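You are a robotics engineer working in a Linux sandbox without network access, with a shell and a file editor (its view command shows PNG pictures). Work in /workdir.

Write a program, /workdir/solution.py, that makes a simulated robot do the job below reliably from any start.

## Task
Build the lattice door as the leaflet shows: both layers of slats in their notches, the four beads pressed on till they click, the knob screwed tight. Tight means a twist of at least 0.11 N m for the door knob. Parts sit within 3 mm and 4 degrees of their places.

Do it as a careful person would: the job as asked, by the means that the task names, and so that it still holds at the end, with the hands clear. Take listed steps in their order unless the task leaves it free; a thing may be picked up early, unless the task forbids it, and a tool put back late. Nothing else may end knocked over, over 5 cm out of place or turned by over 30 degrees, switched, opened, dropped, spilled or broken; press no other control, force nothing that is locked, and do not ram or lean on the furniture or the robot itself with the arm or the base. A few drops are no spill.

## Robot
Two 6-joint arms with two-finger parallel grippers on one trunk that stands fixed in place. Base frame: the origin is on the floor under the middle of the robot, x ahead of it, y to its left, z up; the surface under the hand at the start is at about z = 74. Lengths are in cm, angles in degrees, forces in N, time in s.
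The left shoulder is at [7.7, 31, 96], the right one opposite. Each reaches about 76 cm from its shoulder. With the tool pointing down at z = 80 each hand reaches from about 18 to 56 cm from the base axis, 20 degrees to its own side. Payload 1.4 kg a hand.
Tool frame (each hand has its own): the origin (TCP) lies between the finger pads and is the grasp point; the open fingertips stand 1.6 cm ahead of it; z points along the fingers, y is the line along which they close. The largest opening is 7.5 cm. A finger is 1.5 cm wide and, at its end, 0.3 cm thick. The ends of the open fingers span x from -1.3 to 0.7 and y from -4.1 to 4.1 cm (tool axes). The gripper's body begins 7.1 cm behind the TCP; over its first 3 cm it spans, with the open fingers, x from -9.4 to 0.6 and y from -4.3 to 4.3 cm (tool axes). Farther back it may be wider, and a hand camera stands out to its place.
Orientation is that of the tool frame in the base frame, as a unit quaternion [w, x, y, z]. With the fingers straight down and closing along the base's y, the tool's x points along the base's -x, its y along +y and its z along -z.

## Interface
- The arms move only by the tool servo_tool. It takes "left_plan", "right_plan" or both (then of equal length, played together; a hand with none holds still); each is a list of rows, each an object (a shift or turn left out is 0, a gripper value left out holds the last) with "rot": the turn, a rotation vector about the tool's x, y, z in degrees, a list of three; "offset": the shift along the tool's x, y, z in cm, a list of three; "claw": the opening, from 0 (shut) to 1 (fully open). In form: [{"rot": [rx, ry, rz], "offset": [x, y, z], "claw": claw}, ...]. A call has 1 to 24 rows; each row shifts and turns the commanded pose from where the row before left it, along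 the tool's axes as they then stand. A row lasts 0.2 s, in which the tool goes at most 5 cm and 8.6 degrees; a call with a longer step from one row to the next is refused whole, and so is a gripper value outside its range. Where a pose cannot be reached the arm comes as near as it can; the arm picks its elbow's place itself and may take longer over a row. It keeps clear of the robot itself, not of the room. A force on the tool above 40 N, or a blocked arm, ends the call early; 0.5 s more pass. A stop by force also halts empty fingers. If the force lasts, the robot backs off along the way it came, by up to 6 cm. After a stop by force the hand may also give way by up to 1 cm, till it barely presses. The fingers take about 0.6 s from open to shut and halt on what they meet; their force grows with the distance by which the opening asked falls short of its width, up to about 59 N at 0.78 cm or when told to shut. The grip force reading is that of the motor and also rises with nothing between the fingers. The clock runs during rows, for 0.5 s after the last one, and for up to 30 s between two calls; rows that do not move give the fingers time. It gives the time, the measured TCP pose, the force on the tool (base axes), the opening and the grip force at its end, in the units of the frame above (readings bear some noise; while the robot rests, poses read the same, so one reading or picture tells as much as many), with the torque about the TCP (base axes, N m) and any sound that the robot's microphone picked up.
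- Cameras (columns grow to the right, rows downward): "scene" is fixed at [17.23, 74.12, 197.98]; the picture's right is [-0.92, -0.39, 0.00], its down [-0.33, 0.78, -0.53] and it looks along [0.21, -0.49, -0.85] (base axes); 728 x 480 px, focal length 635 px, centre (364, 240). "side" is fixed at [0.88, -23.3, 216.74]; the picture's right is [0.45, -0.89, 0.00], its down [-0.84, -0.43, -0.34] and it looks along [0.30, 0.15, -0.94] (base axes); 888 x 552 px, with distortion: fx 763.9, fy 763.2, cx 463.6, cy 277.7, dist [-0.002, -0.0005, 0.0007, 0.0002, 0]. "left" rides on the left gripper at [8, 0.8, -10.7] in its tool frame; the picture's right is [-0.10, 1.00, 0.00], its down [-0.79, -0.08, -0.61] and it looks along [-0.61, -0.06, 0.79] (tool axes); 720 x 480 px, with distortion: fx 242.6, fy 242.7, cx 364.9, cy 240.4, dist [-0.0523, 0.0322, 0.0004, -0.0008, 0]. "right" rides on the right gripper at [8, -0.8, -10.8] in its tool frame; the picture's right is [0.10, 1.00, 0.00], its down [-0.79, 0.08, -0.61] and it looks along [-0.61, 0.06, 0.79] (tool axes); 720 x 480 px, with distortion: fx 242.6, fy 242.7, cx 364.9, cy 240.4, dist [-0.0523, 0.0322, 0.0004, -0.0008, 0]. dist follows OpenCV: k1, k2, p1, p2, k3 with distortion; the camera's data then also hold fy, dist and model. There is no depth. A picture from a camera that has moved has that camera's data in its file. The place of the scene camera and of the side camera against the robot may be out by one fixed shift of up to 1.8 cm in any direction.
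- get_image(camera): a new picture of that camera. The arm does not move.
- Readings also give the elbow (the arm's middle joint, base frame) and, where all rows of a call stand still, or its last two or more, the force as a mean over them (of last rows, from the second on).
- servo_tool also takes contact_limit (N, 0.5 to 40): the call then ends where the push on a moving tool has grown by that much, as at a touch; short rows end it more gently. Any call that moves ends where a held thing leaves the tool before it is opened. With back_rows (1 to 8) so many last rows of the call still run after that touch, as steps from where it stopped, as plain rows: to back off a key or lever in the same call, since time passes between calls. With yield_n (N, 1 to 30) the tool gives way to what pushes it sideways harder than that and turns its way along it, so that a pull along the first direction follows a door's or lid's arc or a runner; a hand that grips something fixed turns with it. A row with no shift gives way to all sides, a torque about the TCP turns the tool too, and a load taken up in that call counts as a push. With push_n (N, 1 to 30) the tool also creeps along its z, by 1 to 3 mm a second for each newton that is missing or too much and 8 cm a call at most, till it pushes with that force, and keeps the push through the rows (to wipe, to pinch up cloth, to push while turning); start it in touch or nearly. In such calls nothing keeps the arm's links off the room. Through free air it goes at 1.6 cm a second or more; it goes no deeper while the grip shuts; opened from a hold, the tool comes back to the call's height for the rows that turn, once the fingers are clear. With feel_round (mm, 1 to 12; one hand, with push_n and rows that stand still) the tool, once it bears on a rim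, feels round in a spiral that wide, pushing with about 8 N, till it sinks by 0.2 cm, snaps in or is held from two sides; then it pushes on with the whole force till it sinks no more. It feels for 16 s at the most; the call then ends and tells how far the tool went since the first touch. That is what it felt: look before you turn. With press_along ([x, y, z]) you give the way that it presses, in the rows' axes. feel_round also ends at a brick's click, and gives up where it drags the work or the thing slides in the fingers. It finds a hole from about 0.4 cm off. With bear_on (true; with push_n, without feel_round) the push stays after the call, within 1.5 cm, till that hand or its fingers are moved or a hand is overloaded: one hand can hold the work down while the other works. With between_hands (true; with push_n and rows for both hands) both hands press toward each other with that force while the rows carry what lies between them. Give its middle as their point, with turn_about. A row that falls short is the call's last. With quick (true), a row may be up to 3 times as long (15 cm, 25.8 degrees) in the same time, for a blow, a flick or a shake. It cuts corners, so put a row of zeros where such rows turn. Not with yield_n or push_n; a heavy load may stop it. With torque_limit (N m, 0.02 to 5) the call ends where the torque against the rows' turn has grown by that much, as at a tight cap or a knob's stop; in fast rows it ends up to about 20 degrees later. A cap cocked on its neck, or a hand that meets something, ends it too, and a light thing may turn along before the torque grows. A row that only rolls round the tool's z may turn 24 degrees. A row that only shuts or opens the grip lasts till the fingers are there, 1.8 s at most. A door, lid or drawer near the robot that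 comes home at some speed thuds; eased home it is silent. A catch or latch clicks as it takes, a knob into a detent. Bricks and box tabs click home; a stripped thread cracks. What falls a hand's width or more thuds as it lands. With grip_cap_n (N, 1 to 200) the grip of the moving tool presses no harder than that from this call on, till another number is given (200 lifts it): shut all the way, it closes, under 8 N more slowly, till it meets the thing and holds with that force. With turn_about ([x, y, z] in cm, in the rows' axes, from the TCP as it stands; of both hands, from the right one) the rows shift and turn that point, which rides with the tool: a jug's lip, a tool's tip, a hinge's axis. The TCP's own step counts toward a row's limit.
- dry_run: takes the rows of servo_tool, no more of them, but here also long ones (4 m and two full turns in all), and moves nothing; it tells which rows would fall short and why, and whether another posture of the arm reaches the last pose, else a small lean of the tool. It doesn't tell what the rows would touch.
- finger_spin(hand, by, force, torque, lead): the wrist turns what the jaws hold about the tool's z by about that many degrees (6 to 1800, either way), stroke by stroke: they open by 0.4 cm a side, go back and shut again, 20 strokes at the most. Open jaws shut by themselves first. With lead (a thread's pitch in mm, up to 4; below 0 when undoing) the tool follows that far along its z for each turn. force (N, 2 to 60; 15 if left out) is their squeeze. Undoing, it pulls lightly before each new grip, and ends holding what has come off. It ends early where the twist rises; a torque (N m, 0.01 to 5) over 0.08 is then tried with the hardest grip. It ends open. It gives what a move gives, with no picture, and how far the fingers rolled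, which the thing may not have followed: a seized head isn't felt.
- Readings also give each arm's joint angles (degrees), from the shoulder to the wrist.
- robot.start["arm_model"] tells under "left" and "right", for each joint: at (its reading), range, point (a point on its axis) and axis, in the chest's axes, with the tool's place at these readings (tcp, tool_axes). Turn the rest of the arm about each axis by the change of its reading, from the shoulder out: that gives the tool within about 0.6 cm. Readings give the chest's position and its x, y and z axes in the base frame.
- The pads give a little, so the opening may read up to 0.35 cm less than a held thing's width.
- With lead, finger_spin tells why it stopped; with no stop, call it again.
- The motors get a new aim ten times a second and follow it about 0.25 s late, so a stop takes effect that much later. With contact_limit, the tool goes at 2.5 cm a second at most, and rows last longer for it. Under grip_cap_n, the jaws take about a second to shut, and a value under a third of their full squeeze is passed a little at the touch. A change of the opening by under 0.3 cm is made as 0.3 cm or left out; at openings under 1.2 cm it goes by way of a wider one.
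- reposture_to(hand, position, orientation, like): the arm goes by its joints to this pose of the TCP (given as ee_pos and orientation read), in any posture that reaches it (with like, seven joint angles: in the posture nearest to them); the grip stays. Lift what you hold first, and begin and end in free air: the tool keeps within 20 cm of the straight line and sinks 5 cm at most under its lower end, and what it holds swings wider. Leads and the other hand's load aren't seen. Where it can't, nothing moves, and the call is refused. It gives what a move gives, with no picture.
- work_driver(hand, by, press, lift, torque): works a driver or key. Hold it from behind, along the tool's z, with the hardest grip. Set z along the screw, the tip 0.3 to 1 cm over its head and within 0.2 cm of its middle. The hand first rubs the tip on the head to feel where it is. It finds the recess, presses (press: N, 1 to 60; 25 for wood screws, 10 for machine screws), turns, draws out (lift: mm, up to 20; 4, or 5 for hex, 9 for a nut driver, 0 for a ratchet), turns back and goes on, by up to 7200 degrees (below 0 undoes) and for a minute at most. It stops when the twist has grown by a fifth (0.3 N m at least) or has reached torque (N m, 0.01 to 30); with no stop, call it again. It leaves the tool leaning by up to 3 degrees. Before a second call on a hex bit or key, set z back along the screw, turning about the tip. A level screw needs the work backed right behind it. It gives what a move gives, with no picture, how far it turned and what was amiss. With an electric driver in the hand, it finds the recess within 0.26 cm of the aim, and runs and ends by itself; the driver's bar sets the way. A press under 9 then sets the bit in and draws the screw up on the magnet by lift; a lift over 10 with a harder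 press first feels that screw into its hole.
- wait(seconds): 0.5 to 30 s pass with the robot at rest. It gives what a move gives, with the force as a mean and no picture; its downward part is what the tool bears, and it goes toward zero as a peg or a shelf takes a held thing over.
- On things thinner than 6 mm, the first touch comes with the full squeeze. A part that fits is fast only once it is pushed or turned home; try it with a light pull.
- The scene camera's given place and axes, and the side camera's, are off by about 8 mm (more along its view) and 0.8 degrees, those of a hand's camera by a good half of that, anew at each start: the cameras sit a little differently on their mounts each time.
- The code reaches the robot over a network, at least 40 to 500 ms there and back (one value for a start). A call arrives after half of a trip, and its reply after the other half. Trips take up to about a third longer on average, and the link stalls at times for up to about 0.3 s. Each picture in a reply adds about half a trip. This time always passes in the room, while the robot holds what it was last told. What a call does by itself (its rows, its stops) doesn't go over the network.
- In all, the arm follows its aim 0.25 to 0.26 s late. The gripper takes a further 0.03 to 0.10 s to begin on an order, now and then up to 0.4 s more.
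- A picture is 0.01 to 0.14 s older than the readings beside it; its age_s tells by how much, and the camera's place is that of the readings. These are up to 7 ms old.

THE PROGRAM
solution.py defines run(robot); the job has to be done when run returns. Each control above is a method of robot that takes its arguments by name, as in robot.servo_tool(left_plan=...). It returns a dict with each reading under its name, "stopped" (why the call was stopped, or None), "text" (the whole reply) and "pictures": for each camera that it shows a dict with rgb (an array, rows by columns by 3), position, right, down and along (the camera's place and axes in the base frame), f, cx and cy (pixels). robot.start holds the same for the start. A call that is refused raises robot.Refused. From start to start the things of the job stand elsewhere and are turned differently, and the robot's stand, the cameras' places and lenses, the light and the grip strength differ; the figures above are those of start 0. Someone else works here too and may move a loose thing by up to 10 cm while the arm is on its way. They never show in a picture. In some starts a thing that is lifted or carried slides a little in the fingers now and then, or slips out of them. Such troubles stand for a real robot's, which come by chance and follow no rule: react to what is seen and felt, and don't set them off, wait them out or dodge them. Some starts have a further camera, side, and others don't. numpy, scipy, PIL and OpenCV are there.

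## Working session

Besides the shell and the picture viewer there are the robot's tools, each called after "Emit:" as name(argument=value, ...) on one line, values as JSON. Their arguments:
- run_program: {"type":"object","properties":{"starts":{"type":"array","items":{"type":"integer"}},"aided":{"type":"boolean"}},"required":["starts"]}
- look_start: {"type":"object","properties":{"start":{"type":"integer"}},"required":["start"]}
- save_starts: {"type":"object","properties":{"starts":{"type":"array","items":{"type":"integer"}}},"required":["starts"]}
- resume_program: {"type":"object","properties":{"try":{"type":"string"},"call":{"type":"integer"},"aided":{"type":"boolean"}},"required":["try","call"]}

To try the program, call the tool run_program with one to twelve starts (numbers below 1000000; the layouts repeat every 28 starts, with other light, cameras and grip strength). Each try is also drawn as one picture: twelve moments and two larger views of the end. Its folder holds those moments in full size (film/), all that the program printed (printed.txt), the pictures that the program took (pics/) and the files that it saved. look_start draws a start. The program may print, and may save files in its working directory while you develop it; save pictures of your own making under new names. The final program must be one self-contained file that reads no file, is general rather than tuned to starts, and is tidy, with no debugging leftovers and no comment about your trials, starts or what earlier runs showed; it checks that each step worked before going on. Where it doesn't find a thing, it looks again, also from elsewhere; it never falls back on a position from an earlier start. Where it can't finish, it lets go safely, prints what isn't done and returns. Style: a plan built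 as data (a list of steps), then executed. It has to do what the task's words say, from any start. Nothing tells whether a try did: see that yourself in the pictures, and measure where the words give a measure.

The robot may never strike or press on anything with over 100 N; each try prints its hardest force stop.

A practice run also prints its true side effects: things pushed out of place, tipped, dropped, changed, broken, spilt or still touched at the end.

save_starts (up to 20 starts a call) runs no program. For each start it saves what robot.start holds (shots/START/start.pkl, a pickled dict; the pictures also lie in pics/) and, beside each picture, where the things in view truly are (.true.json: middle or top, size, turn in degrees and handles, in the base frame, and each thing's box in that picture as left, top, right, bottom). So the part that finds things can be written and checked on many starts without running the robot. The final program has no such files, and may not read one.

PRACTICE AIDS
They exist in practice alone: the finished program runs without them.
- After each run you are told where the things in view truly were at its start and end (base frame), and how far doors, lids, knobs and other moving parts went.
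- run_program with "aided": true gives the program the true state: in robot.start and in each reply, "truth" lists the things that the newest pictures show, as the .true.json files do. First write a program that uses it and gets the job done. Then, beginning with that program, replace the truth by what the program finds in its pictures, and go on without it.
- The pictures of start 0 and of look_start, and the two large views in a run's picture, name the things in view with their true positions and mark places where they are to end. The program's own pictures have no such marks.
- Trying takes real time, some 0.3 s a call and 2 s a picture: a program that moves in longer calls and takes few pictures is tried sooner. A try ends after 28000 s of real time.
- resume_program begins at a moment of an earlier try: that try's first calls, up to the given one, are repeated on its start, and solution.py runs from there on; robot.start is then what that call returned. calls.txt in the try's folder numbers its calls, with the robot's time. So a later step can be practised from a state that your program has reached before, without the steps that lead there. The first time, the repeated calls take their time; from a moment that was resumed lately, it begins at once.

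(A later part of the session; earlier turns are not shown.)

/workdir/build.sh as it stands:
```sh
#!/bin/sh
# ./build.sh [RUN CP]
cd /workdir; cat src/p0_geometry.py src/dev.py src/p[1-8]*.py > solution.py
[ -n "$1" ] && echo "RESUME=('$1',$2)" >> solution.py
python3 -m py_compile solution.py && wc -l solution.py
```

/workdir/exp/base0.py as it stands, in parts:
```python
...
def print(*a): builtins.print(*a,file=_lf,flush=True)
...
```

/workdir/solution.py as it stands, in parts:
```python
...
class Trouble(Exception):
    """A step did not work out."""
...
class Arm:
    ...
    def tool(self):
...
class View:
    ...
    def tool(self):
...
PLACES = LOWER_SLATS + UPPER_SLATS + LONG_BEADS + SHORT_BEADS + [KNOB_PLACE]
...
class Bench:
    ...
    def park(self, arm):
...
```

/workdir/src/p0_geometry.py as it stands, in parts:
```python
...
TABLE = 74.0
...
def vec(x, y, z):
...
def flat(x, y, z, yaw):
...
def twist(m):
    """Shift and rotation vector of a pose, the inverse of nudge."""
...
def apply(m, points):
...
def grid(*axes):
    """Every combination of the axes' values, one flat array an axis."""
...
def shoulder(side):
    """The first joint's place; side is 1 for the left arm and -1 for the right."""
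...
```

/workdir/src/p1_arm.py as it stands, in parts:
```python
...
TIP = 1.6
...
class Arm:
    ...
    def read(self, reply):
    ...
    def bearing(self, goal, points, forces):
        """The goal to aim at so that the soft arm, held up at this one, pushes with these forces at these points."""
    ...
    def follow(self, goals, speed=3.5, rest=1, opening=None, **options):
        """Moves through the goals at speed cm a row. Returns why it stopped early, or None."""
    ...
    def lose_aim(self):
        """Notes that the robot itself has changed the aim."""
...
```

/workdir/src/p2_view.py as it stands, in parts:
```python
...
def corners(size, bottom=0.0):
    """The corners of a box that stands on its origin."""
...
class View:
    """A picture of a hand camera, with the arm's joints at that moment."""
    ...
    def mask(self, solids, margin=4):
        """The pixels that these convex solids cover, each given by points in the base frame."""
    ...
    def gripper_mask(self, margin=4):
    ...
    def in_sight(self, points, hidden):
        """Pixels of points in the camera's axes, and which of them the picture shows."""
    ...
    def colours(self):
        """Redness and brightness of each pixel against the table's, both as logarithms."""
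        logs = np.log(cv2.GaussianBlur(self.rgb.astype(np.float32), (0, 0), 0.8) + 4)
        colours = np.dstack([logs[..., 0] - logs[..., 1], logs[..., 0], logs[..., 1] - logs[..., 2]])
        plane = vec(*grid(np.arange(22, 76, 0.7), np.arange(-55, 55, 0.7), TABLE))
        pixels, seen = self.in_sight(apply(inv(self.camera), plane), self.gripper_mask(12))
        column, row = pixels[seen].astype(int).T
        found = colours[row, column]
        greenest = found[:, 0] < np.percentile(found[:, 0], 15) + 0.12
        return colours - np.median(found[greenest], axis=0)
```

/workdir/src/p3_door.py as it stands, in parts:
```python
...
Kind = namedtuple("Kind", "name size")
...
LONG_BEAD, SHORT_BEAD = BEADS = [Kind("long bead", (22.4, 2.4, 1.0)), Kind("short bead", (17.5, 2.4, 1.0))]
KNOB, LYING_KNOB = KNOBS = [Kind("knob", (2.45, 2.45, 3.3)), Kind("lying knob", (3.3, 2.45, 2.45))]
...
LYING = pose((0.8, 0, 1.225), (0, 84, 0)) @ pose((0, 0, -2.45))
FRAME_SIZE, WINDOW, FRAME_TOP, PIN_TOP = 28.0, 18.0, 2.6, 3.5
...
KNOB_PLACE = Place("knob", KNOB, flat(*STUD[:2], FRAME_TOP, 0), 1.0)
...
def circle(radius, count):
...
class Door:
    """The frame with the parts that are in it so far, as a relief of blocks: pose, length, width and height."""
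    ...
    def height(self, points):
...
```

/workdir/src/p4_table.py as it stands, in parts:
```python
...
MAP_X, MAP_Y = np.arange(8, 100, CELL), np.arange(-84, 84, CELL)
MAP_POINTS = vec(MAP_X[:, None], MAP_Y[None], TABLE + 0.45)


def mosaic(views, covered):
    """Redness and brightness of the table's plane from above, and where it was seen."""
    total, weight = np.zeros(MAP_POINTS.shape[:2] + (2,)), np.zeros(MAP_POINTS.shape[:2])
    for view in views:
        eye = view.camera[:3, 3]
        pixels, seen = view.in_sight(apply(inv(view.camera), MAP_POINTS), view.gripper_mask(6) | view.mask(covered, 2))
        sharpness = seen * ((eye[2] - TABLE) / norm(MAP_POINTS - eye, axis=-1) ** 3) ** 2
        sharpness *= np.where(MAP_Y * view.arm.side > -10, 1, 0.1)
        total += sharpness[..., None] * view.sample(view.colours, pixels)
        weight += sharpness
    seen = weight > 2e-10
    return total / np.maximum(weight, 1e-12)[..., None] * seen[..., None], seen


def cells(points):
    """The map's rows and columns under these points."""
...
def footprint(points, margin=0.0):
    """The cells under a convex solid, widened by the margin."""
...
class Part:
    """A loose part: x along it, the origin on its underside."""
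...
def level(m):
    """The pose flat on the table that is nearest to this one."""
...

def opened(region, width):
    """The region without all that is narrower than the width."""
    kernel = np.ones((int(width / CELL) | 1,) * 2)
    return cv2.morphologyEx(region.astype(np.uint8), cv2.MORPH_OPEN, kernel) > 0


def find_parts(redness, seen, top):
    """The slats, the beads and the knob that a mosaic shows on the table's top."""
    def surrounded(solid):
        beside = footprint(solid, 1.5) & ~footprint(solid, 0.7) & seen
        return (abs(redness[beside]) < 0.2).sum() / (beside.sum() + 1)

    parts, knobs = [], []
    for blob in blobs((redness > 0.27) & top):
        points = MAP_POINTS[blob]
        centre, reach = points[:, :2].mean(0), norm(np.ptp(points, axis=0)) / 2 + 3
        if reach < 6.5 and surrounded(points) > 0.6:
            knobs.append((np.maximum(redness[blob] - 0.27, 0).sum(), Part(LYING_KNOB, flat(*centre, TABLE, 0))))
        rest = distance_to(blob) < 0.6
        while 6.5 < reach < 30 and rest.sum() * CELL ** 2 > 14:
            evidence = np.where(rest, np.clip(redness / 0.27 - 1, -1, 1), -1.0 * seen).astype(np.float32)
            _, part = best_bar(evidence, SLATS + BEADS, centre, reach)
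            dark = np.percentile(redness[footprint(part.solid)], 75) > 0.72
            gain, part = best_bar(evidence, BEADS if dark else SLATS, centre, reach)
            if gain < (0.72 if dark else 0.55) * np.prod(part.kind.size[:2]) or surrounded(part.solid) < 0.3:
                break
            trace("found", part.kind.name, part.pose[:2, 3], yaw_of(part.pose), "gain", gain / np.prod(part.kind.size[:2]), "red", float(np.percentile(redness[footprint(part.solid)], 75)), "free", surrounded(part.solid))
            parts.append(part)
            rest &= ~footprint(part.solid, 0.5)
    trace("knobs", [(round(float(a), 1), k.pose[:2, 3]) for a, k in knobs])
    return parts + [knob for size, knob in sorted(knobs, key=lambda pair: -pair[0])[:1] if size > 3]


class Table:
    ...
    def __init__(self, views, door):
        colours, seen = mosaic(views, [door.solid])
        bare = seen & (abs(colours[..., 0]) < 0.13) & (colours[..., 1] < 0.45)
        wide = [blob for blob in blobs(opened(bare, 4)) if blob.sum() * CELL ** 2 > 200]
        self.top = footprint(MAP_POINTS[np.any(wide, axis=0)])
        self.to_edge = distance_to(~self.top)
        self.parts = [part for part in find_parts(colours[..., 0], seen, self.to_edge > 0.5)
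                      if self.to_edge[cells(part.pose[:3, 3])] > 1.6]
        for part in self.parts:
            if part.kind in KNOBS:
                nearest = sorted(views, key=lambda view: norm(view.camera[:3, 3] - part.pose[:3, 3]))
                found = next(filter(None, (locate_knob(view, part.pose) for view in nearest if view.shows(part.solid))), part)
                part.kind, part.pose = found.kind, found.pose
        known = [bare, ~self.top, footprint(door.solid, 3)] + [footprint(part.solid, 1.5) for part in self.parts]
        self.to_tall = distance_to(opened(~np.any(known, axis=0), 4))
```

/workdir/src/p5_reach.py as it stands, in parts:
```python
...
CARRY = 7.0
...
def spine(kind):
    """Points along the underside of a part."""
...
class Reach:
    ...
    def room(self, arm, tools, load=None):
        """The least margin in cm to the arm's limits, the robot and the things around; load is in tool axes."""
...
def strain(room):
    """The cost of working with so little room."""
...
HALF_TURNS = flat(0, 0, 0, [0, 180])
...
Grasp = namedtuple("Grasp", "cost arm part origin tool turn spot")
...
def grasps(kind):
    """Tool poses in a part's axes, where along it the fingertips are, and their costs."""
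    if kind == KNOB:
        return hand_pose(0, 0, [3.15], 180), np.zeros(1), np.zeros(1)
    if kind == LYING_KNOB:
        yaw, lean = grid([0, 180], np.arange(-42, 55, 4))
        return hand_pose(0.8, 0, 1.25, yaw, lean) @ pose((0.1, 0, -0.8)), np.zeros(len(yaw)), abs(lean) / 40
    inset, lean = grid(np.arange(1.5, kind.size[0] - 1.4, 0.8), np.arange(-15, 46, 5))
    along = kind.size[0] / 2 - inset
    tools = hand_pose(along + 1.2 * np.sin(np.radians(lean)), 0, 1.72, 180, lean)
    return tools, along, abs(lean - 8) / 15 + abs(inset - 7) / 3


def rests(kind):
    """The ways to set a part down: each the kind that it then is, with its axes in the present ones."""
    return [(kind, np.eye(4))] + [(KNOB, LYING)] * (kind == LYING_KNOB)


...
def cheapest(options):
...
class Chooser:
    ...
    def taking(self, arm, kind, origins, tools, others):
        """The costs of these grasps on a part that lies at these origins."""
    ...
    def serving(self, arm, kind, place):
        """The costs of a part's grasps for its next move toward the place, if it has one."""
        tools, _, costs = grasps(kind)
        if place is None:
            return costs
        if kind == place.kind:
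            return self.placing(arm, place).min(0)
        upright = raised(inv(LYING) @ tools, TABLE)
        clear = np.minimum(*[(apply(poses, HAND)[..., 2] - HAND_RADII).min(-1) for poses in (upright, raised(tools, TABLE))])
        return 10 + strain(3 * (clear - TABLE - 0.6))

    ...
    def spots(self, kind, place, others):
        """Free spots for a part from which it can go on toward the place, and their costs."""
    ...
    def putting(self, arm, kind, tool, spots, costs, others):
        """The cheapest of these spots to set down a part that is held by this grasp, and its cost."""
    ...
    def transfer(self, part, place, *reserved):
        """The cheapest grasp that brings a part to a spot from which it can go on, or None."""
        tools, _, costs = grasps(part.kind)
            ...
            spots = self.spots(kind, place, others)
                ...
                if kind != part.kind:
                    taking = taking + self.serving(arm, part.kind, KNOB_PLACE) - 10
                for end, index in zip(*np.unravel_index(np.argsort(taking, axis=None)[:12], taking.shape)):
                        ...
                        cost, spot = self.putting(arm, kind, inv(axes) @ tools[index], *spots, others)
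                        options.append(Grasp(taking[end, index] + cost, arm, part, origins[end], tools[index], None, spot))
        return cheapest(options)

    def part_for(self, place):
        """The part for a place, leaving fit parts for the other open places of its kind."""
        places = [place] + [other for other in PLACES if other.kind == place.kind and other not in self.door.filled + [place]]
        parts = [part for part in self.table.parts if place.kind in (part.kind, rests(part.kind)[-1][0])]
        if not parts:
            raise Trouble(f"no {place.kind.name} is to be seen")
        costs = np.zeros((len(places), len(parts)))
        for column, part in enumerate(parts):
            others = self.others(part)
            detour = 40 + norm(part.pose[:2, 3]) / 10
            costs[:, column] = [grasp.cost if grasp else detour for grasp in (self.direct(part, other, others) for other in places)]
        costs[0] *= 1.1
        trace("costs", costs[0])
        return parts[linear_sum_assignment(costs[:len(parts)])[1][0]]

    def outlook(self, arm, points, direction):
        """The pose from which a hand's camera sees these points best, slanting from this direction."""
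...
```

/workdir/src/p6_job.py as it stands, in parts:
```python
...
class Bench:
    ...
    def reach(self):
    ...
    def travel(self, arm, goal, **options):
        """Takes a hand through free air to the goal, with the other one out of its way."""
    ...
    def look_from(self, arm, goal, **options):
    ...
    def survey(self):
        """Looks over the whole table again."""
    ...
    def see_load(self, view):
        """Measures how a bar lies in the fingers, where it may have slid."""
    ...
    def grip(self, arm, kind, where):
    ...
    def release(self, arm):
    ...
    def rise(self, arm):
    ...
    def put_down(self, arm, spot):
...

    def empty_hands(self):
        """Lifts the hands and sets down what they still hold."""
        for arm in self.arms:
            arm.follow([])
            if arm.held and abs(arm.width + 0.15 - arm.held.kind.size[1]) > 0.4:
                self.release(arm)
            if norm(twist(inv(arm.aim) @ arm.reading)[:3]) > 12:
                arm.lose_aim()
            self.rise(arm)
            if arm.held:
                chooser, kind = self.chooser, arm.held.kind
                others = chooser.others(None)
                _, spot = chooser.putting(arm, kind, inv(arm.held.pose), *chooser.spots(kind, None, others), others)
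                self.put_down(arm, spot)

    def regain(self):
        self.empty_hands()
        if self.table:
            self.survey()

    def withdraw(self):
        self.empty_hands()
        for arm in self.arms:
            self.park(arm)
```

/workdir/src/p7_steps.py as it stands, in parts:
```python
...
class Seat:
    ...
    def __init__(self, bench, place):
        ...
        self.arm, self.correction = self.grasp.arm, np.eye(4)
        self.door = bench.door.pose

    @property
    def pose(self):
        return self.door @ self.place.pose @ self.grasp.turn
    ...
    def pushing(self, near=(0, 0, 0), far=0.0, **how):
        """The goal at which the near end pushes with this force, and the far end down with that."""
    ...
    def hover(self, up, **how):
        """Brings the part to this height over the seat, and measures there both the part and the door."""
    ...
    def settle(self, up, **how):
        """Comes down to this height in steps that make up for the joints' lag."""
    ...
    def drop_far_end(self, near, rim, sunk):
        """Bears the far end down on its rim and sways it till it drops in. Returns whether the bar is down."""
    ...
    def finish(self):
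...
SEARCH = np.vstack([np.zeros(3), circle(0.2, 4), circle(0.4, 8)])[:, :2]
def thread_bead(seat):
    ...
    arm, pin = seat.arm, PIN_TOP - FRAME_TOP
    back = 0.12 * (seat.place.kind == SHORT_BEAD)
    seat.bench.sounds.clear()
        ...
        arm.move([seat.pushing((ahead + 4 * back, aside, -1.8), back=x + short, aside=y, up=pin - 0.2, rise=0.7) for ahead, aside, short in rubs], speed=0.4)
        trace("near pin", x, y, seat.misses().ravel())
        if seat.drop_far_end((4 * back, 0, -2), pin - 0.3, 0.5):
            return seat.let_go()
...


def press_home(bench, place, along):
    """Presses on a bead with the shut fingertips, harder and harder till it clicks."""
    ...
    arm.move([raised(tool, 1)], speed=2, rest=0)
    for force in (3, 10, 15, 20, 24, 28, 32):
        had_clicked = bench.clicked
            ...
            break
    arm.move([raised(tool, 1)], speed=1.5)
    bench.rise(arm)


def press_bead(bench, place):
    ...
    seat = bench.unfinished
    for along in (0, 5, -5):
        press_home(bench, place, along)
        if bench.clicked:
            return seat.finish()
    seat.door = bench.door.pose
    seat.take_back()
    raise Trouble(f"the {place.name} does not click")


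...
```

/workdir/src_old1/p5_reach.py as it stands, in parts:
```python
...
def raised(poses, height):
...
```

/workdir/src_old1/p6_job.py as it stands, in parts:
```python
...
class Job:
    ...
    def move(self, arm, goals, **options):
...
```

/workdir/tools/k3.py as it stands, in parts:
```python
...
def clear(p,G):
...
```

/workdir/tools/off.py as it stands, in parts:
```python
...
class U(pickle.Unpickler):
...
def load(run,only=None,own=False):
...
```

```bash
cd /workdir; python3 - <<'E'
def sub(path, old, new, count=1):
    s=open(path).read(); assert old in s, (path, old[:60]); open(path,'w').write(s.replace(old,new,count))
def between(path,a,b,new):
    s=open(path).read(); i=s.index(a); j=s.index(b,i) if b else len(s); open(path,'w').write(s[:i]+new+s[j:])
p='src/p2_view.py'
between(p,'        """Redness and brightness of each','        plane = vec','''        """Redness, brightness and paleness of each pixel against the table's, all as logarithms."""
        red, green, blue = cv2.split(np.log(cv2.GaussianBlur(self.rgb.astype(np.float32), (0, 0), 0.8) + 4))
        colours = np.dstack([red - green, red, green - blue - 4 * (red - green)])
''')
p='src/p4_table.py'
sub(p,'"""Redness and brightness of the table\'s plane from above, and where it was seen."""','"""The colours of the table\'s plane from above, and where it was seen."""')
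sub(p,'MAP_POINTS.shape[:2] + (2,))','MAP_POINTS.shape)')
sub(p,'''MAP_POINTS = vec(MAP_X[:, None], MAP_Y[None], TABLE + 0.45)
''','''MAP_POINTS = vec(MAP_X[:, None], MAP_Y[None], TABLE + 0.45)
# Wood is redder than WOOD; the slats are paler than PALE, the frame and the beads darker.
WOOD, PALE = 0.27, -1.6
''')
sub(p,'''def opened(region, width):''','''def relief(door, parts):
    """How high the door and the loose parts stand over each cell."""
    heights = door.height(apply(inv(door.pose), MAP_POINTS))
    for part in parts:
        heights[footprint(part.solid)] = part.kind.size[2]
    return heights


def resting(kind, spots, heights):
    """The poses in which a bar comes to rest when it falls on the relief at these spots."""
    along = np.linspace(-0.5, 0.5, 16) * kind.size[0]
    under = cv2.dilate(heights, np.ones((5, 5)))[cells(apply(spots, vec(along, 0, 0)))]
    slopes = (under[:, None, 8:] - under[:, :8, None]) / (along[8:] - along[:8, None])
    middles = (under[:, :8, None] - slopes * along[:8, None]).reshape(len(spots), -1)
    slope = slopes.reshape(len(spots), -1)[range(len(spots)), middles.argmax(1)]
    return spots @ pose(vec(0, 0, middles.max(1)), vec(0, -np.degrees(np.arctan(slope)), 0))


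def locate_fallen(views, fallen, door, parts):
    """A bar that fell near this pose, found by wood of its colour where none is known to be, or None."""
    kind, heights = fallen.kind, relief(door, parts)
    alike = SLATS if kind in SLATS else BEADS
    known = [part.solid for part in parts if part.kind in alike]
    known += [apply(door.pose @ place.pose, corners(place.kind.size)) for place in door.filled if place.kind in alike]
    if kind in BEADS:
        rail = corners((FRAME_SIZE, (FRAME_SIZE - WINDOW) / 2, FRAME_TOP)) + (0, (FRAME_SIZE + WINDOW) / 4, 0)
        known += list(apply(door.pose @ flat(0, 0, 0, [0, 90, 180, 270]), rail))
    evidence = []
    for view in views:
        its_colour = (view.colours[..., 0] > WOOD) & ((view.colours[..., 2] > PALE) == (kind in SLATS))
        evidence.append(np.where(its_colour, np.where(view.mask(known, 1), 0.1, 1), -1).astype(np.float32))
    top = vec(*grid(np.linspace(-0.48, 0.48, 16), [-0.35, 0, 0.35], [1])) * kind.size
    best = level(fallen.pose)
    for shifts, turns in ((np.arange(-10, 10.1, 0.6), np.arange(-90, 90, 3)), (np.arange(-0.9, 1, 0.15), np.arange(-4, 4.1, 0.7))):
        x, y, yaw = grid(shifts, shifts, turns)
        poses, scores = resting(kind, level(best) @ flat(x, y, 0, yaw), heights), 0
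        for view, image in zip(views, evidence):
            pixels, seen = view.in_sight(apply(inv(view.camera) @ poses, top), view.gripper_mask())
            column, row = (pixels * seen[..., None]).round().astype(int).transpose(2, 0, 1)
            scores = scores + (image[row, column] * seen).mean(1) / len(views)
        best = poses[scores.argmax()]
    trace("fallen", kind.name, scores.max(), twist(best))
    return Part(kind, best) if scores.max() > 0.2 else None


def opened(region, width):''')
s=open(p).read(); s=s.replace('0.27','WOOD').replace('WOOD, PALE = WOOD,','WOOD, PALE = 0.27,'); open(p,'w').write(s)
p='src/p5_reach.py'
sub(p,'@ pose((0.1, 0, -0.8))','@ pose((0.1, 0, -0.55))')
sub(p,'''    return [(kind, np.eye(4))] + [(KNOB, LYING)] * (kind == LYING_KNOB)''','''    return [(KNOB, LYING)] * (kind == LYING_KNOB) + [(kind, np.eye(4))]''')
sub(p,'"""The ways to set a part down: each','"""The ways to set a part down, the better first: each')
sub(p,'rests(part.kind)[-1][0]','rests(part.kind)[0][0]')
sub(p,'''                        options.append(Grasp(taking[end, index] + cost, arm, part, origins[end], tools[index], None, spot))
        return cheapest(options)
''','''                        options.append(Grasp(taking[end, index] + cost, arm, part, origins[end], tools[index], None, spot))
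            if cheapest(options):
                break
        return cheapest(options)

    def retrieving(self, part):
        """The cheapest grasp on a bar that lies on top of other things, or None."""
        tools, _, costs = grasps(part.kind)
        origins, heights = part.pose @ HALF_TURNS, relief(self.door, self.table.parts)
        poses = origins[:, None] @ tools
        tips = apply(poses, vec(*grid([-1, 0, 0.5], np.array([-2, -1, 1, 2]) * 0.4 + np.array([-1, -1, 1, 1]) * part.kind.size[1] / 2, [TIP])))
        clashes = np.maximum(TABLE + heights[cells(tips)] - tips[..., 2], 0).max(-1)
        options = []
        for arm in self.arms:
            total = strain(np.minimum(*[self.reach.room(arm, raised(poses, up)) for up in (0, CARRY - 3)])) + costs + 20 * clashes
            end, index = np.unravel_index(total.argmin(), total.shape)
            options.append(Grasp(total.min(), arm, part, origins[end], tools[index], None, None))
        return cheapest(options)
''')
sub(p,'return 10 + strain(3','return strain(3')
sub(p,'self.serving(arm, part.kind, KNOB_PLACE) - 10','self.serving(arm, part.kind, KNOB_PLACE)')
p='src/p6_job.py'
between(p,'    def empty_hands','    def withdraw','''    def empty_hands(self):
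        """Lifts the hands and sets down what they still hold."""
        for arm in self.arms:
            arm.follow([])
            if arm.held and abs(arm.width + 0.15 - arm.held.kind.size[1]) > 0.4:
                self.fallen = Part(arm.held.kind, arm.tool @ arm.held.pose)
                self.release(arm)
            if norm(twist(inv(arm.aim) @ arm.reading)[:3]) > 12:
                arm.lose_aim()
            self.rise(arm)
            if arm.held:
                chooser, kind = self.chooser, arm.held.kind
                others = chooser.others(None)
                _, spot = chooser.putting(arm, kind, inv(arm.held.pose), *chooser.spots(kind, None, others), others)
                self.put_down(arm, spot)

    def retrieve(self, fallen):
        """Looks for a bar that has fallen, and moves it to a free spot if it lies on the door or on other parts."""
        where = fallen.pose[:3, 3]
        arm = min(self.arms, key=lambda arm: norm(shoulder(arm.side) - where))
        around = np.vstack([apply(level(fallen.pose), spine(fallen.kind)), circle(8, 8) + (*where[:2], TABLE)])
        views = [self.look_from(arm, self.chooser.outlook(arm, around, side * level(fallen.pose)[:3, 1]), opening=0) for side in (1, -1)]
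        part = locate_fallen(views, fallen, self.door, self.table.parts)
        if not part or self.chooser.others(None)[footprint(part.solid)].min() > 1:
            return
        grasp = self.chooser.retrieving(part)
        if grasp:
            goal = grasp.origin @ grasp.tool
            trace("RETRIEVE", grasp.arm.name, grasp.cost, goal[:3, 3])
            self.travel(grasp.arm, raised(goal, CARRY - 3), opening=part.kind.size[1] + 1.8)
            grasp.arm.move([goal], speed=0.8)
            self.fallen = part
            self.grip(grasp.arm, part.kind, grasp.origin)
            self.fallen = None
            grasp.arm.move([raised(goal, CARRY - 1)], speed=2)
            self.see_load(View(grasp.arm))
            self.empty_hands()

    def regain(self):
        """After a trouble, brings the parts back to the table and looks it over."""
        self.empty_hands()
        fallen, self.fallen = self.fallen, None
        if fallen and fallen.kind not in KNOBS:
            self.retrieve(fallen)
        if self.table:
            self.survey()

''')
p='src/p7_steps.py'
between(p,'    for force in (3, 10','    arm.move([raised(tool, 1)], speed=1.5)','''    for force in (3, 12, 16, 20, 24, 28, 32):
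        stopped = arm.follow([arm.bearing(tool, apply(tool, [(0, 0, TIP)]), (0, 0, -force))], speed=0.6, rest=2)
        trace("press", force, twist(inv(tool) @ arm.tool), arm.reply[arm.name + "_ft_force"], bench.sounds)
        if stopped or bench.clicked:
            break
''')
between(p,'    back = 0.12 * (seat','        trace("near pin"','''    squeezed = seat.place.kind == SHORT_BEAD
    seat.bench.sounds.clear()
    seat.hover(2, rise=0.9)
    for x, y in SEARCH:
        seat.settle(pin + 0.3, back=x + 0.3 * squeezed, aside=y, rise=0.9)
        on_pin = dict(aside=y, up=pin - 0.2, rise=0.9)
        rubs = [(0.5, 0), (0.5, 1.3), (0.5, -1.3), (-0.5, 1), (-0.5, -1), (0, 0)]
        arm.move([seat.pushing((0, 0, -1.8), back=x + 0.3 * squeezed, **on_pin)]
                 + [seat.pushing((ahead + 0.7 * squeezed, aside, -1.8), back=x, **on_pin) for ahead, aside in rubs], speed=0.4)
''')
sub(p,'if seat.drop_far_end((4 * back, 0, -2), pin - 0.3, 0.5):','if seat.drop_far_end((0.7 * squeezed, 0, -2), pin - 0.3, 0.5):')
sub(p,'''    for along in (0, 5, -5):
        press_home(bench, place, along)
        if bench.clicked:
            return seat.finish()
''','''    for along in (0, 5, -5):
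        if not bench.clicked:
            press_home(bench, place, along)
    if bench.clicked:
        return seat.finish()
''')
E
cat > tools/w4.py <<'E'
exec(open('tools/off.py').read())
import io,contextlib
def trace(*a):pass
for run in sys.argv[1:]:
    d=U(open(f'runs/{run}/cp_0.pkl','rb')).load()
    arms,V=load('runs/'+run,only=list(range(1,7))+list(range(13,19)))
    for a,e in zip(arms,d['errors']):a.errors=e
    door=Door();door.pose=d['door']
    col,seen=mosaic(V,[door.solid]);o={}
    for k,p in d['parts']:
        if 'knob' in k[0]:continue
        f=footprint(Part(Kind(*k),p).solid)&seen
        o.setdefault(k[0].split()[1],[]).append((np.median(col[...,2][f]),np.percentile(col[...,2][f],25),np.percentile(col[...,0][f],75)))
    print(run,{k:(np.min(v,0),np.max(v,0)) for k,v in o.items()})
E
python3 tools/w4.py $(ls runs | grep -E '^02[68]') | sed 's/array//g'
```

```text
026_start1 {'slat': (([-0.98, -1.08,  0.56]), ([-0.74, -0.82,  0.59])), 'bead': (([-2.47, -2.56,  0.91]), ([-2.39, -2.48,  0.95]))}
026_start12 {'slat': (([-1.2 , -1.26,  0.56]), ([-0.83, -0.91,  0.6 ])), 'bead': (([-2.84, -2.91,  0.92]), ([-2.55, -2.65,  0.94]))}
026_start14 {'slat': (([-1.22, -1.28,  0.55]), ([-0.83, -0.9 ,  0.59])), 'bead': (([-2.62, -2.73,  0.92]), ([-2.49, -2.62,  0.94]))}
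026_start2 {'slat': (([-1.04, -1.13,  0.54]), ([-0.79, -0.88,  0.58])), 'bead': (([-2.55, -2.6 ,  0.88]), ([-2.32, -2.41,  0.91]))}
026_start4 {'slat': (([-1.26, -1.38,  0.57]), ([-0.85, -0.91,  0.61])), 'bead': (([-2.93, -3.02,  0.98]), ([-2.81, -2.95,  1.03]))}
026_start5 {'slat': (([-0.88, -0.98,  0.54]), ([-0.6 , -0.67,  0.59])), 'bead': (([-2.47, -2.55,  0.9 ]), ([-2.3 , -2.37,  0.92]))}
026_start7 {'slat': (([-1.12, -1.21,  0.56]), ([-0.86, -0.95,  0.6 ])), 'bead': (([-2.78, -2.85,  0.93]), ([-2.48, -2.69,  0.96]))}
026_start9 {'slat': (([-0.82, -0.96,  0.55]), ([-0.58, -0.66,  0.6 ])), 'bead': (([-2.53, -2.62,  0.91]), ([-2.32, -2.43,  0.94]))}
028_start14 {'slat': (([-1.22, -1.27,  0.55]), ([-0.82, -0.88,  0.59])), 'bead': (([-2.65, -2.73,  0.92]), ([-2.51, -2.63,  0.95]))}
028_start2 {'slat': (([-1.03, -1.13,  0.54]), ([-0.81, -0.89,  0.58])), 'bead': (([-2.56, -2.62,  0.88]), ([-2.33, -2.42,  0.92]))}
```

```bash
cd /workdir; python3 - <<'E'
def sub(path, old, new, count=1):
    s=open(path).read(); assert old in s, (path, old[:60]); open(path,'w').write(s.replace(old,new,count))
p='src/p4_table.py'
sub(p,'def find_parts(redness, seen, top):','def find_parts(colours, seen, top):')
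sub(p,'''    parts, knobs = [], []
''','''    redness, parts, knobs = colours[..., 0], [], []
''')
sub(p,'dark = np.percentile(redness[footprint(part.solid)], 75) > 0.72','dark = np.median(colours[footprint(part.solid), 2]) < PALE')
sub(p,'find_parts(colours[..., 0], seen','find_parts(colours, seen')
sub('src/p7_steps.py','''        self.door = bench.door.pose

''','''        self.door = bench.door.pose
        test_drop(self)

''')
open('src/dev.py','a').write('''DROPS=[]
def test_drop(seat):
    i=PLACES.index(seat.place)
    if i not in DROPS:return
    DROPS.remove(i);r=np.random.default_rng(int(seat.arm.reply['time_s']*10));a=seat.arm
    g=seat.goal(up=CARRY-seat.place.pose[2,3]);p=g[:3,3]
    way=seat.bench.reach.way(a,a.goal,g);seat.bench.park(next(o for o in seat.bench.arms if o is not a))
    k=max(1,len(way)-1-r.integers(0,3));a.move(way[:k],speed=4.5)
    a.grip(4);a.follow([]);T=a.reply.get('truth') or []
    trace('TESTDROP',a.tool[:3,3],[(t['centre'],t['yaw'],t['tilt']) for t in T if t['name']==seat.place.kind.name and norm(np.array(t['centre'][:2])-a.tool[:2,3])<14])
    raise Trouble('test drop')
''')
E
./build.sh; sed -i 's/^DROPS=\[\]/DROPS=[3,8,11]/' solution.py
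```

```text
1837 solution.py
```

Emit:
run_program(starts=[0,3,6,8], aided=true)

```text
start 0: the program ran to its end; ended at 1292 s after 800 calls; force stops 0; side effects: none; picture: runs/029_start0/film.png
truly, at the start (base frame, cm): door frame middle [55.7, -5.9, 75.8], turned -94.0 degrees; long slat middle [52.1, 13.9, 74.4], turned 4.0 degrees; medium slat middle [46.2, 19.6, 74.4], turned -3.0 degrees; medium slat middle [54.2, 26.1, 74.4], turned 1.0 degrees; short slat middle [38.6, 36.2, 74.4], turned 56.0 degrees; short slat middle [77.7, 22.3, 74.4], turned -75.0 degrees; long slat middle [55.8, -25.9, 74.4], turned -2.0 degrees; medium slat middle [56.7, -33.0, 74.4], turned 6.0 degrees; medium slat middle [33.5, -17.5, 74.4], turned 82.0 degrees; short slat middle [42.7, -38.3, 74.4], turned -175.0 degrees; short slat middle [62.6, -38.4, 74.4], turned 5.0 degrees; long bead middle [60.1, 48.3, 74.5], turned -10.0 degrees; short bead middle [53.7, 31.4, 74.5], turned 87.0 degrees; long bead middle [53.0, -43.0, 74.5], turned 0.0 degrees; short bead middle [44.6, -52.4, 74.5], turned -54.0 degrees; door knob middle [36.7, 0.7, 75.2], turned -68.0 degrees
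truly, at the end (base frame, cm): door frame middle [43.9, -4.4, 75.8], turned -95.0 degrees; long slat middle [43.9, -4.0, 75.2], turned -50.0 degrees; medium slat middle [40.8, -6.6, 75.2], turned -50.0 degrees; medium slat middle [46.9, -1.5, 75.2], turned -50.0 degrees; short slat middle [50.0, 1.1, 75.2], turned -51.0 degrees; short slat middle [76.0, 22.0, 74.9], turned -88.0 degrees; long slat middle [43.8, -4.1, 76.1], turned 40.0 degrees; medium slat middle [46.5, -7.2, 76.1], turned 40.0 degrees; medium slat middle [41.3, -1.0, 76.1], turned -140.0 degrees; short slat middle [37.7, -9.2, 75.2], turned 130.0 degrees; short slat middle [45.5, -3.3, 77.0], turned 33.0 degrees; long bead middle [60.1, 48.3, 74.5], turned -10.0 degrees; short bead middle [53.7, 31.4, 74.5], turned 87.0 degrees; long bead middle [53.0, -43.0, 74.5], turned 0.0 degrees; short bead middle [44.6, -52.4, 74.5], turned -54.0 degrees; door knob middle [36.8, -30.0, 75.2], turned -158.0 degrees
lay one lower long slat: the fingers missed the long slat
lay one lower short slat: test drop
lay one upper short slat: test drop
lay one upper short slat: the short slat is not where it was
lay one upper short slat: the short slat is not where it was
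lay one upper short slat: the short slat is not where it was
lay one upper short slat: the short slat is not where it was
lay one upper short slat: the short slat is not where it was
Not done: lay one upper short slat; lay one upper short slat; press on one long bead; press on one long bead; press on one short bead; press on one short bead; bring the stud within reach; screw the knob tight

start 3: the program ran to its end; ended at 1595 s after 940 calls; force stops 1, the hardest at 40 N; side effects: none; picture: runs/029_start3/film.png
truly, at the start (base frame, cm): door frame middle [45.2, 2.6, 75.8], turned 3.0 degrees; long slat middle [42.2, 23.0, 74.4], turned -6.0 degrees; medium slat middle [37.7, 29.6, 74.4], turned 2.0 degrees; medium slat middle [44.6, 34.6, 74.4], turned -3.0 degrees; short slat middle [39.3, 55.2, 74.4], turned 73.0 degrees; short slat middle [59.6, 39.6, 74.4], turned -72.0 degrees; long slat middle [48.4, -21.7, 74.4], turned 10.0 degrees; medium slat middle [32.9, -30.3, 74.4], turned -170.0 degrees; medium slat middle [24.8, 4.5, 74.4], turned 102.0 degrees; short slat middle [25.8, -15.2, 74.4], turned -84.0 degrees; short slat middle [59.8, -30.1, 74.4], turned -24.0 degrees; long bead middle [36.1, 45.3, 74.5], turned -1.0 degrees; short bead middle [55.5, 51.3, 74.5], turned 101.0 degrees; long bead middle [43.3, -48.5, 74.5], turned -5.0 degrees; short bead middle [47.6, -38.1, 74.5], turned -78.0 degrees; door knob middle [27.8, 39.0, 75.2], turned 53.0 degrees
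truly, at the end (base frame, cm): door frame middle [42.1, 1.8, 75.8], turned 4.0 degrees; long slat middle [41.7, 1.7, 76.1], turned -41.0 degrees; medium slat middle [44.3, 4.8, 76.1], turned -41.0 degrees; medium slat middle [38.7, 4.4, 75.2], turned 49.0 degrees; short slat middle [35.6, 7.0, 75.2], turned 49.0 degrees; short slat middle [47.0, 7.7, 76.1], turned -41.0 degrees; long slat middle [41.7, 1.7, 75.2], turned 49.0 degrees; medium slat middle [38.9, -1.4, 76.6], turned 138.0 degrees; medium slat middle [44.7, -0.9, 75.2], turned 49.0 degrees; short slat middle [36.5, -4.3, 76.1], turned 139.0 degrees; short slat middle [47.7, -3.6, 75.2], turned 49.0 degrees; long bead middle [41.1, 11.7, 77.1], turned 4.0 degrees; short bead middle [55.5, 51.3, 74.5], turned 101.0 degrees; long bead middle [44.9, -14.4, 74.5], turned 0.0 degrees; short bead middle [47.6, -38.1, 74.5], turned -78.0 degrees; door knob middle [27.8, 39.0, 75.2], turned 53.0 degrees
draw the frame near: stopped in row 5 (right hand): the held thing left the tool; the commanded pose is now the measured one
lay one lower medium slat: the fingers missed the medium slat
lay one lower short slat: test drop
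lay one upper medium slat: the upper medium slat does not lie in its notches
lay one upper short slat: test drop
press on one long bead: test drop
press on one long bead: the fingers missed the long bead
press on one long bead: the fingers missed the long bead
press on one long bead: the fingers missed the long bead
press on one long bead: the fingers missed the long bead
press on one long bead: the fingers missed the long bead
Not done: press on one long bead; press on one short bead; press on one short bead; bring the stud within reach; screw the knob tight

start 6: the program ran to its end; ended at 1097 s after 680 calls; force stops 0; side effects: none; picture: runs/029_start6/film.png
truly, at the start (base frame, cm): door frame middle [54.1, -10.5, 75.8], turned -90.0 degrees; long slat middle [37.1, 40.9, 74.4], turned 87.0 degrees; medium slat middle [73.4, 20.4, 74.4], turned 97.0 degrees; medium slat middle [44.1, 18.3, 74.4], turned -1.0 degrees; short slat middle [47.8, 42.8, 74.4], turned 27.0 degrees; short slat middle [63.4, 23.6, 74.4], turned -7.0 degrees; long slat middle [57.1, -29.3, 74.4], turned 0.0 degrees; medium slat middle [50.5, -33.7, 74.4], turned -4.0 degrees; medium slat middle [54.9, -40.4, 74.4], turned -2.0 degrees; short slat middle [34.1, -25.3, 74.4], turned 79.0 degrees; short slat middle [53.7, -49.6, 74.4], turned 63.0 degrees; long bead middle [53.0, 28.0, 74.5], turned 0.0 degrees; short bead middle [63.4, 34.6, 74.5], turned -86.0 degrees; long bead middle [40.1, -55.1, 74.5], turned 61.0 degrees; short bead middle [67.6, -55.1, 74.5], turned -117.0 degrees; door knob middle [46.2, 9.8, 75.2], turned 100.0 degrees
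truly, at the end (base frame, cm): door frame middle [44.4, -9.7, 75.8], turned -91.0 degrees; long slat middle [44.4, -9.4, 75.2], turned -46.0 degrees; medium slat middle [60.7, 15.6, 74.4], turned 132.0 degrees; medium slat middle [47.3, -6.6, 75.2], turned -46.0 degrees; short slat middle [50.2, -3.8, 75.2], turned -46.0 degrees; short slat middle [44.7, 19.9, 74.4], turned 0.0 degrees; long slat middle [44.4, -9.4, 76.1], turned 44.0 degrees; medium slat middle [41.5, -12.2, 75.2], turned -46.0 degrees; medium slat middle [41.6, -6.5, 76.1], turned 44.0 degrees; short slat middle [38.7, -14.9, 75.2], turned -46.0 degrees; short slat middle [53.7, -49.6, 74.4], turned 63.0 degrees; long bead middle [53.0, 28.0, 74.5], turned 0.0 degrees; short bead middle [63.4, 34.6, 74.5], turned -86.0 degrees; long bead middle [40.1, -55.1, 74.5], turned 61.0 degrees; short bead middle [67.6, -55.1, 74.5], turned -117.0 degrees; door knob middle [46.2, 9.8, 75.2], turned 100.0 degrees
lay one lower short slat: test drop
lay one upper medium slat: the fingers missed the medium slat
lay one upper medium slat: the medium slat is not where it was
lay one upper medium slat: the medium slat is not where it was
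lay one upper medium slat: the medium slat is not where it was
lay one upper medium slat: the medium slat is not where it was
lay one upper medium slat: the medium slat is not where it was
lay one upper medium slat: the medium slat is not where it was
Not done: lay one upper medium slat; lay one upper short slat; lay one upper short slat; press on one long bead; press on one long bead; press on one short bead; press on one short bead; bring the stud within reach; screw the knob tight

start 8: the program ran to its end; ended at 1512 s after 892 calls; force stops 5, the hardest at 40 N; side effects: none; picture: runs/029_start8/film.png
truly, at the start (base frame, cm): door frame middle [54.2, -4.4, 75.8], turned -89.0 degrees; long slat middle [56.0, 15.2, 74.4], turned -1.0 degrees; medium slat middle [50.0, 19.7, 74.4], turned 2.0 degrees; medium slat middle [54.0, 23.5, 74.4], turned 0.0 degrees; short slat middle [36.7, 27.9, 74.4], turned -94.0 degrees; short slat middle [73.7, 24.8, 74.4], turned 31.0 degrees; long slat middle [54.0, -22.4, 74.4], turned -2.0 degrees; medium slat middle [50.1, -28.9, 74.4], turned -4.0 degrees; medium slat middle [43.7, -33.7, 74.4], turned -3.0 degrees; short slat middle [46.5, -41.0, 74.4], turned 3.0 degrees; short slat middle [67.2, -38.5, 74.4], turned -18.0 degrees; long bead middle [53.0, 33.0, 74.5], turned 0.0 degrees; short bead middle [42.6, 45.9, 74.5], turned -81.0 degrees; long bead middle [49.4, -47.4, 74.5], turned -173.0 degrees; short bead middle [50.3, -60.1, 74.5], turned -58.0 degrees; door knob middle [56.2, 37.5, 75.2], turned -61.0 degrees
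truly, at the end (base frame, cm): door frame middle [43.7, -3.2, 75.8], turned -90.0 degrees; long slat middle [43.7, -2.9, 75.2], turned -45.0 degrees; medium slat middle [46.6, 0.0, 75.2], turned -45.0 degrees; medium slat middle [40.9, -0.1, 76.1], turned 45.0 degrees; short slat middle [49.4, 2.7, 75.2], turned 135.0 degrees; short slat middle [67.8, 25.4, 74.4], turned 63.0 degrees; long slat middle [43.7, -2.9, 76.1], turned 45.0 degrees; medium slat middle [46.5, -5.8, 76.1], turned 45.0 degrees; medium slat middle [40.9, -5.7, 75.2], turned -45.0 degrees; short slat middle [38.0, -8.5, 75.2], turned -45.0 degrees; short slat middle [41.7, -5.7, 77.0], turned 45.0 degrees; long bead middle [53.0, 33.0, 74.5], turned 0.0 degrees; short bead middle [42.6, 45.9, 74.5], turned -81.0 degrees; long bead middle [49.4, -47.4, 74.5], turned -173.0 degrees; short bead middle [50.3, -60.1, 74.5], turned -58.0 degrees; door knob middle [56.2, 37.5, 75.2], turned -61.0 degrees
draw the frame near: the door frame is not where it was
lay one lower short slat: test drop
lay one upper short slat: test drop
lay one upper short slat: stopped in row 16 (left hand): the force on the tool passed its limit at 40 N (the readings are from after the stop); the commanded pose is now the measured one
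lay one upper short slat: stopped in row 15 (left hand): the force on the tool passed its limit at 40 N (the readings are from after the stop); the commanded pose is now the measured one
lay one upper short slat: stopped in row 16 (left hand): the force on the tool passed its limit at 40 N (the readings are from after the stop); the commanded pose is now the measured one
lay one upper short slat: stopped in row 15 (left hand): the force on the tool passed its limit at 40 N (the readings are from after the stop); the commanded pose is now the measured one
lay one upper short slat: stopped in row 14 (left hand): the force on the tool passed its limit at 40 N (the readings are from after the stop); the commanded pose is now the measured one
Not done: lay one upper short slat; lay one upper short slat; press on one long bead; press on one long bead; press on one short bead; press on one short bead; bring the stud within reach; screw the knob tight
```

```bash
cd /workdir; for r in 0 3 6 8; do echo "--- $r"; grep -E "^(TESTDROP|fallen|RETRIEVE|RAKE|<run|IN THE)" runs/029_start$r/log.txt | sed -e 's/  */ /g' -e 's/\[ /[/g' -e 's/<run_path>.Trouble: /!! /' | cut -c1-150; done
```

```text
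--- 0
IN THE WAY medium slat [33.45 -17.69]
IN THE WAY lying knob [36.88 0.69]
!! the fingers missed the long slat
TESTDROP [51.16 6.9 83.02] [([50.9, 7.6, 77.6], -15.0, 4)]
!! test drop
fallen short slat 0.8854166 [51.15 7.72 76.6 0. 0. 166.2 ]
RETRIEVE left 0.94 [51.62 7.6 78.32]
TESTDROP [45.33 -3.42 83.15] [([50.0, 1.1, 75.2], -51.0, 0), ([37.7, -9.2, 75.2], 130.0, 0), ([45.5, -3.3, 77.0], 33.0, 0)]
!! test drop
fallen short slat 0.19062501 [42.32 -1.24 76.6 0. 0. -73.59]
RAKE left 18.33 [75.23 27.01 75.97] [0.74 -0.03 -0.67] [-11.26 6.5 0. ]
RAKE left 18.02 [75.15 27.02 75.89] [0.79 -0.03 -0.62] [-12.56 -3.36 0. ]
RAKE left 17.96 [75.35 27.01 75.97] [0.74 -0.03 -0.67] [-11.26 6.5 0. ]
RAKE left 17.96 [75.16 27.04 75.97] [0.74 -0.03 -0.67] [-12.56 -3.36 0. ]
RAKE left 18.04 [75.57 26.89 75.97] [0.74 -0.03 -0.67] [-11.26 6.5 0. ]
RAKE left 18.14 [75.81 24.97 76.05] [0.69 -0.05 -0.72] [-11.26 6.5 0. ]
RAKE left 17.98 [75.2 26.63 75.97] [0.74 -0.04 -0.67] [-11.26 6.5 0. ]
!! the short slat is not where it was
RAKE left 17.90 [75.12 26.89 75.97] [0.74 -0.03 -0.67] [-12.56 -3.36 0. ]
!! the short slat is not where it was
RAKE left 17.96 [75.35 26.66 75.97] [0.74 -0.04 -0.67] [-12.56 -3.36 0. ]
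!! the short slat is not where it was
RAKE left 17.93 [75.16 26.88 75.97] [0.74 -0.03 -0.67] [-12.56 -3.36 0. ]
!! the short slat is not where it was
RAKE left 17.94 [75.21 27.04 75.97] [0.74 -0.03 -0.67] [-12.56 -3.36 0. ]
!! the short slat is not where it was
--- 3
IN THE WAY medium slat [24.64 4.56]
!! stopped in row 5 (right hand): the held thing left the tool; the commanded pose is now the measured one
fallen medium slat 0.678125 [25.84 -2.59 74. 0. 0. -79.04]
RETRIEVE right 0.83 [26.49 -5.94 75.72]
IN THE WAY short slat [25.7 -15.03]
!! the fingers missed the medium slat
TESTDROP [41.92 14.74 82.48] [([41.5, 14.1, 77.1], 53.0, 0)]
!! test drop
fallen short slat 0.85 [41.19 13.69 76.6 -0. -0. -126.25]
RETRIEVE left 0.32 [41.54 14.17 78.32]
!! the upper medium slat does not lie in its notches
TESTDROP [36.75 -7.19 82.76] [([36.2, -6.9, 77.1], 146.0, 0), ([47.7, -3.5, 75.2], 49.0, 0)]
!! test drop
fallen short slat 0.665625 [36.18 -7.26 76.6 0. 0. 152.37]
RETRIEVE right 0.35 [36.7 -7.54 78.32]
RAKE left 6.59 [57.57 44.17 76.4 ] [0.33 0.09 -0.94] [-11.26 -6.5 0. ]
RAKE left 6.57 [57.43 44.38 76.4 ] [0.33 0.09 -0.94] [-11.26 -6.5 0. ]
RAKE left 6.16 [57.07 44.02 76.4 ] [0.33 0.09 -0.94] [-11.26 -6.5 0. ]
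RAKE left 6.02 [56.83 44.01 76.4 ] [0.33 0.09 -0.94] [-11.26 -6.5 0. ]
RAKE left 5.65 [56.41 43.77 76.4 ] [0.33 0.09 -0.94] [-11.26 -6.5 0. ]
TESTDROP [40.9 -13.71 82.96] [([44.9, -14.4, 74.5], 0.0, 0)]
!! test drop
fallen long bead 0.87604165 [44.48 -14.36 74. -0. -0. -179.33]
RETRIEVE right 0.38 [40.17 -14.41 75.72]
!! the fingers missed the long bead
fallen long bead 0.94375 [44.57 -14.42 74. -0. -0. -179.63]
RETRIEVE right 0.38 [40.26 -14.45 75.72]
!! the fingers missed the long bead
fallen long bead 0.92291665 [44.37 -14.32 74. -0. -0. -179.43]
RETRIEVE right 0.91 [41.66 -14.35 75.72]
!! the fingers missed the long bead
fallen long bead 0.94375 [44.45 -14.36 74. -0. -0. -179.43]
RETRIEVE right 0.38 [40.14 -14.4 75.72]
!! the fingers missed the long bead
fallen long bead 0.93437505 [44.54 -14.42 74. -0. -0. -179.73]
RETRIEVE right 0.38 [40.23 -14.44 75.72]
!! the fingers missed the long bead
--- 6
IN THE WAY short slat [34.07 -25.5 ]
TESTDROP [55.29 2.99 82.72] [([55.2, 3.0, 77.1], -38.0, 0)]
!! test drop
fallen short slat 1.0 [55.43 3.03 76.6 0. 0. 140.38]
RETRIEVE left 1.93 [55.59 2.9 78.32]
!! the fingers missed the medium slat
RAKE left 19.10 [71.7 29.5 76.13] [0.64 -0. -0.77] [-5. 0. 0.]
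!! the medium slat is not where it was
RAKE left 19.07 [71.66 29.52 76.13] [0.64 -0. -0.77] [-5. 0. 0.]
RAKE left 19.41 [67.95 27.71 76.13] [0.64 -0.02 -0.77] [-1.29 -4.83 0. ]
RAKE left 17.32 [66.97 26.14 76.19] [0.59 -0.04 -0.81] [-11.26 -6.5 0. ]
RAKE left 12.88 [57.32 20.84 76.44] [0.27 -0.05 -0.96] [-4.33 2.5 0. ]
RAKE left 12.87 [54.45 22.37 76.47] [0.21 -0.03 -0.98] [-4.83 1.29 0. ]
!! the medium slat is not where it was
RAKE left 13.15 [54.47 22.33 76.47] [0.21 -0.03 -0.98] [-4.83 1.29 0. ]
!! the medium slat is not where it was
RAKE left 13.08 [54.57 22.51 76.48] [0.14 -0.02 -0.99] [-4.83 1.29 0. ]
!! the medium slat is not where it was
RAKE left 13.56 [54.48 22.32 76.47] [0.21 -0.03 -0.98] [-4.83 1.29 0. ]
!! the medium slat is not where it was
RAKE left 12.71 [54.49 22.31 76.47] [0.21 -0.03 -0.98] [-4.83 1.29 0. ]
!! the medium slat is not where it was
--- 8
!! the door frame is not where it was
TESTDROP [49.56 4.58 83.07] [([49.1, 4.9, 77.1], 140.0, 0)]
!! test drop
fallen short slat 1.0 [48.7 5.01 76.31 6.66 -2.61 137.02]
RETRIEVE left 1.31 [49.1 4.64 77.99]
TESTDROP [42.19 -5.14 83.02] [([49.4, 2.7, 75.2], 135.0, 0), ([38.0, -8.5, 75.2], -45.0, 0), ([41.7, -5.7, 77.0], 45.0, 0)]
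!! test drop
fallen short slat 0.184375 [41.49 -6.35 76.6 -0. -0. -142.2 ]
RAKE left 14.07 [68.38 22.34 76.13] [0.64 -0.08 -0.77] [-13. 0. 0.]
RAKE left 13.64 [67.81 22.64 76.13] [0.64 -0.08 -0.77] [-12.56 -3.36 0. ]
!! stopped in row 16 (left hand): the force on the tool passed its limit at 40 N (the readings are from after the stop); the commanded pose is now the
RAKE left 13.23 [67.62 22.51 76.13] [0.64 -0.08 -0.77] [-12.56 -3.36 0. ]
RAKE left 13.35 [67.34 22.45 76.13] [0.64 -0.08 -0.77] [-12.56 -3.36 0. ]
RAKE left 13.10 [66.88 22.45 76.13] [0.64 -0.08 -0.77] [-12.56 -3.36 0. ]
!! stopped in row 15 (left hand): the force on the tool passed its limit at 40 N (the readings are from after the stop); the commanded pose is now the
RAKE left 12.95 [66.56 22.41 76.13] [0.64 -0.08 -0.77] [-12.56 -3.36 0. ]
!! stopped in row 16 (left hand): the force on the tool passed its limit at 40 N (the readings are from after the stop); the commanded pose is now the
RAKE left 12.83 [66.44 22.15 76.19] [0.58 -0.08 -0.81] [-12.56 -3.36 0. ]
!! stopped in row 15 (left hand): the force on the tool passed its limit at 40 N (the readings are from after the stop); the commanded pose is now the
RAKE left 12.57 [66.13 21.97 76.19] [0.58 -0.08 -0.81] [-12.56 -3.36 0. ]
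RAKE left 12.39 [65.88 21.99 76.19] [0.58 -0.08 -0.81] [-12.56 -3.36 0. ]
RAKE left 12.16 [65.75 21.89 76.19] [0.58 -0.08 -0.81] [-12.56 -3.36 0. ]
RAKE left 11.74 [65.61 21.47 76.19] [0.58 -0.08 -0.81] [-12.56 -3.36 0. ]
RAKE left 11.40 [65.16 21.44 76.19] [0.58 -0.08 -0.81] [-12.56 -3.36 0. ]
RAKE left 11.35 [65.11 21.21 76.19] [0.58 -0.09 -0.81] [-12.56 -3.36 0. ]
RAKE left 11.38 [64.65 21.41 76.19] [0.58 -0.09 -0.81] [-12.56 -3.36 0. ]
!! stopped in row 14 (left hand): the force on the tool passed its limit at 40 N (the readings are from after the stop); the commanded pose is now the
```

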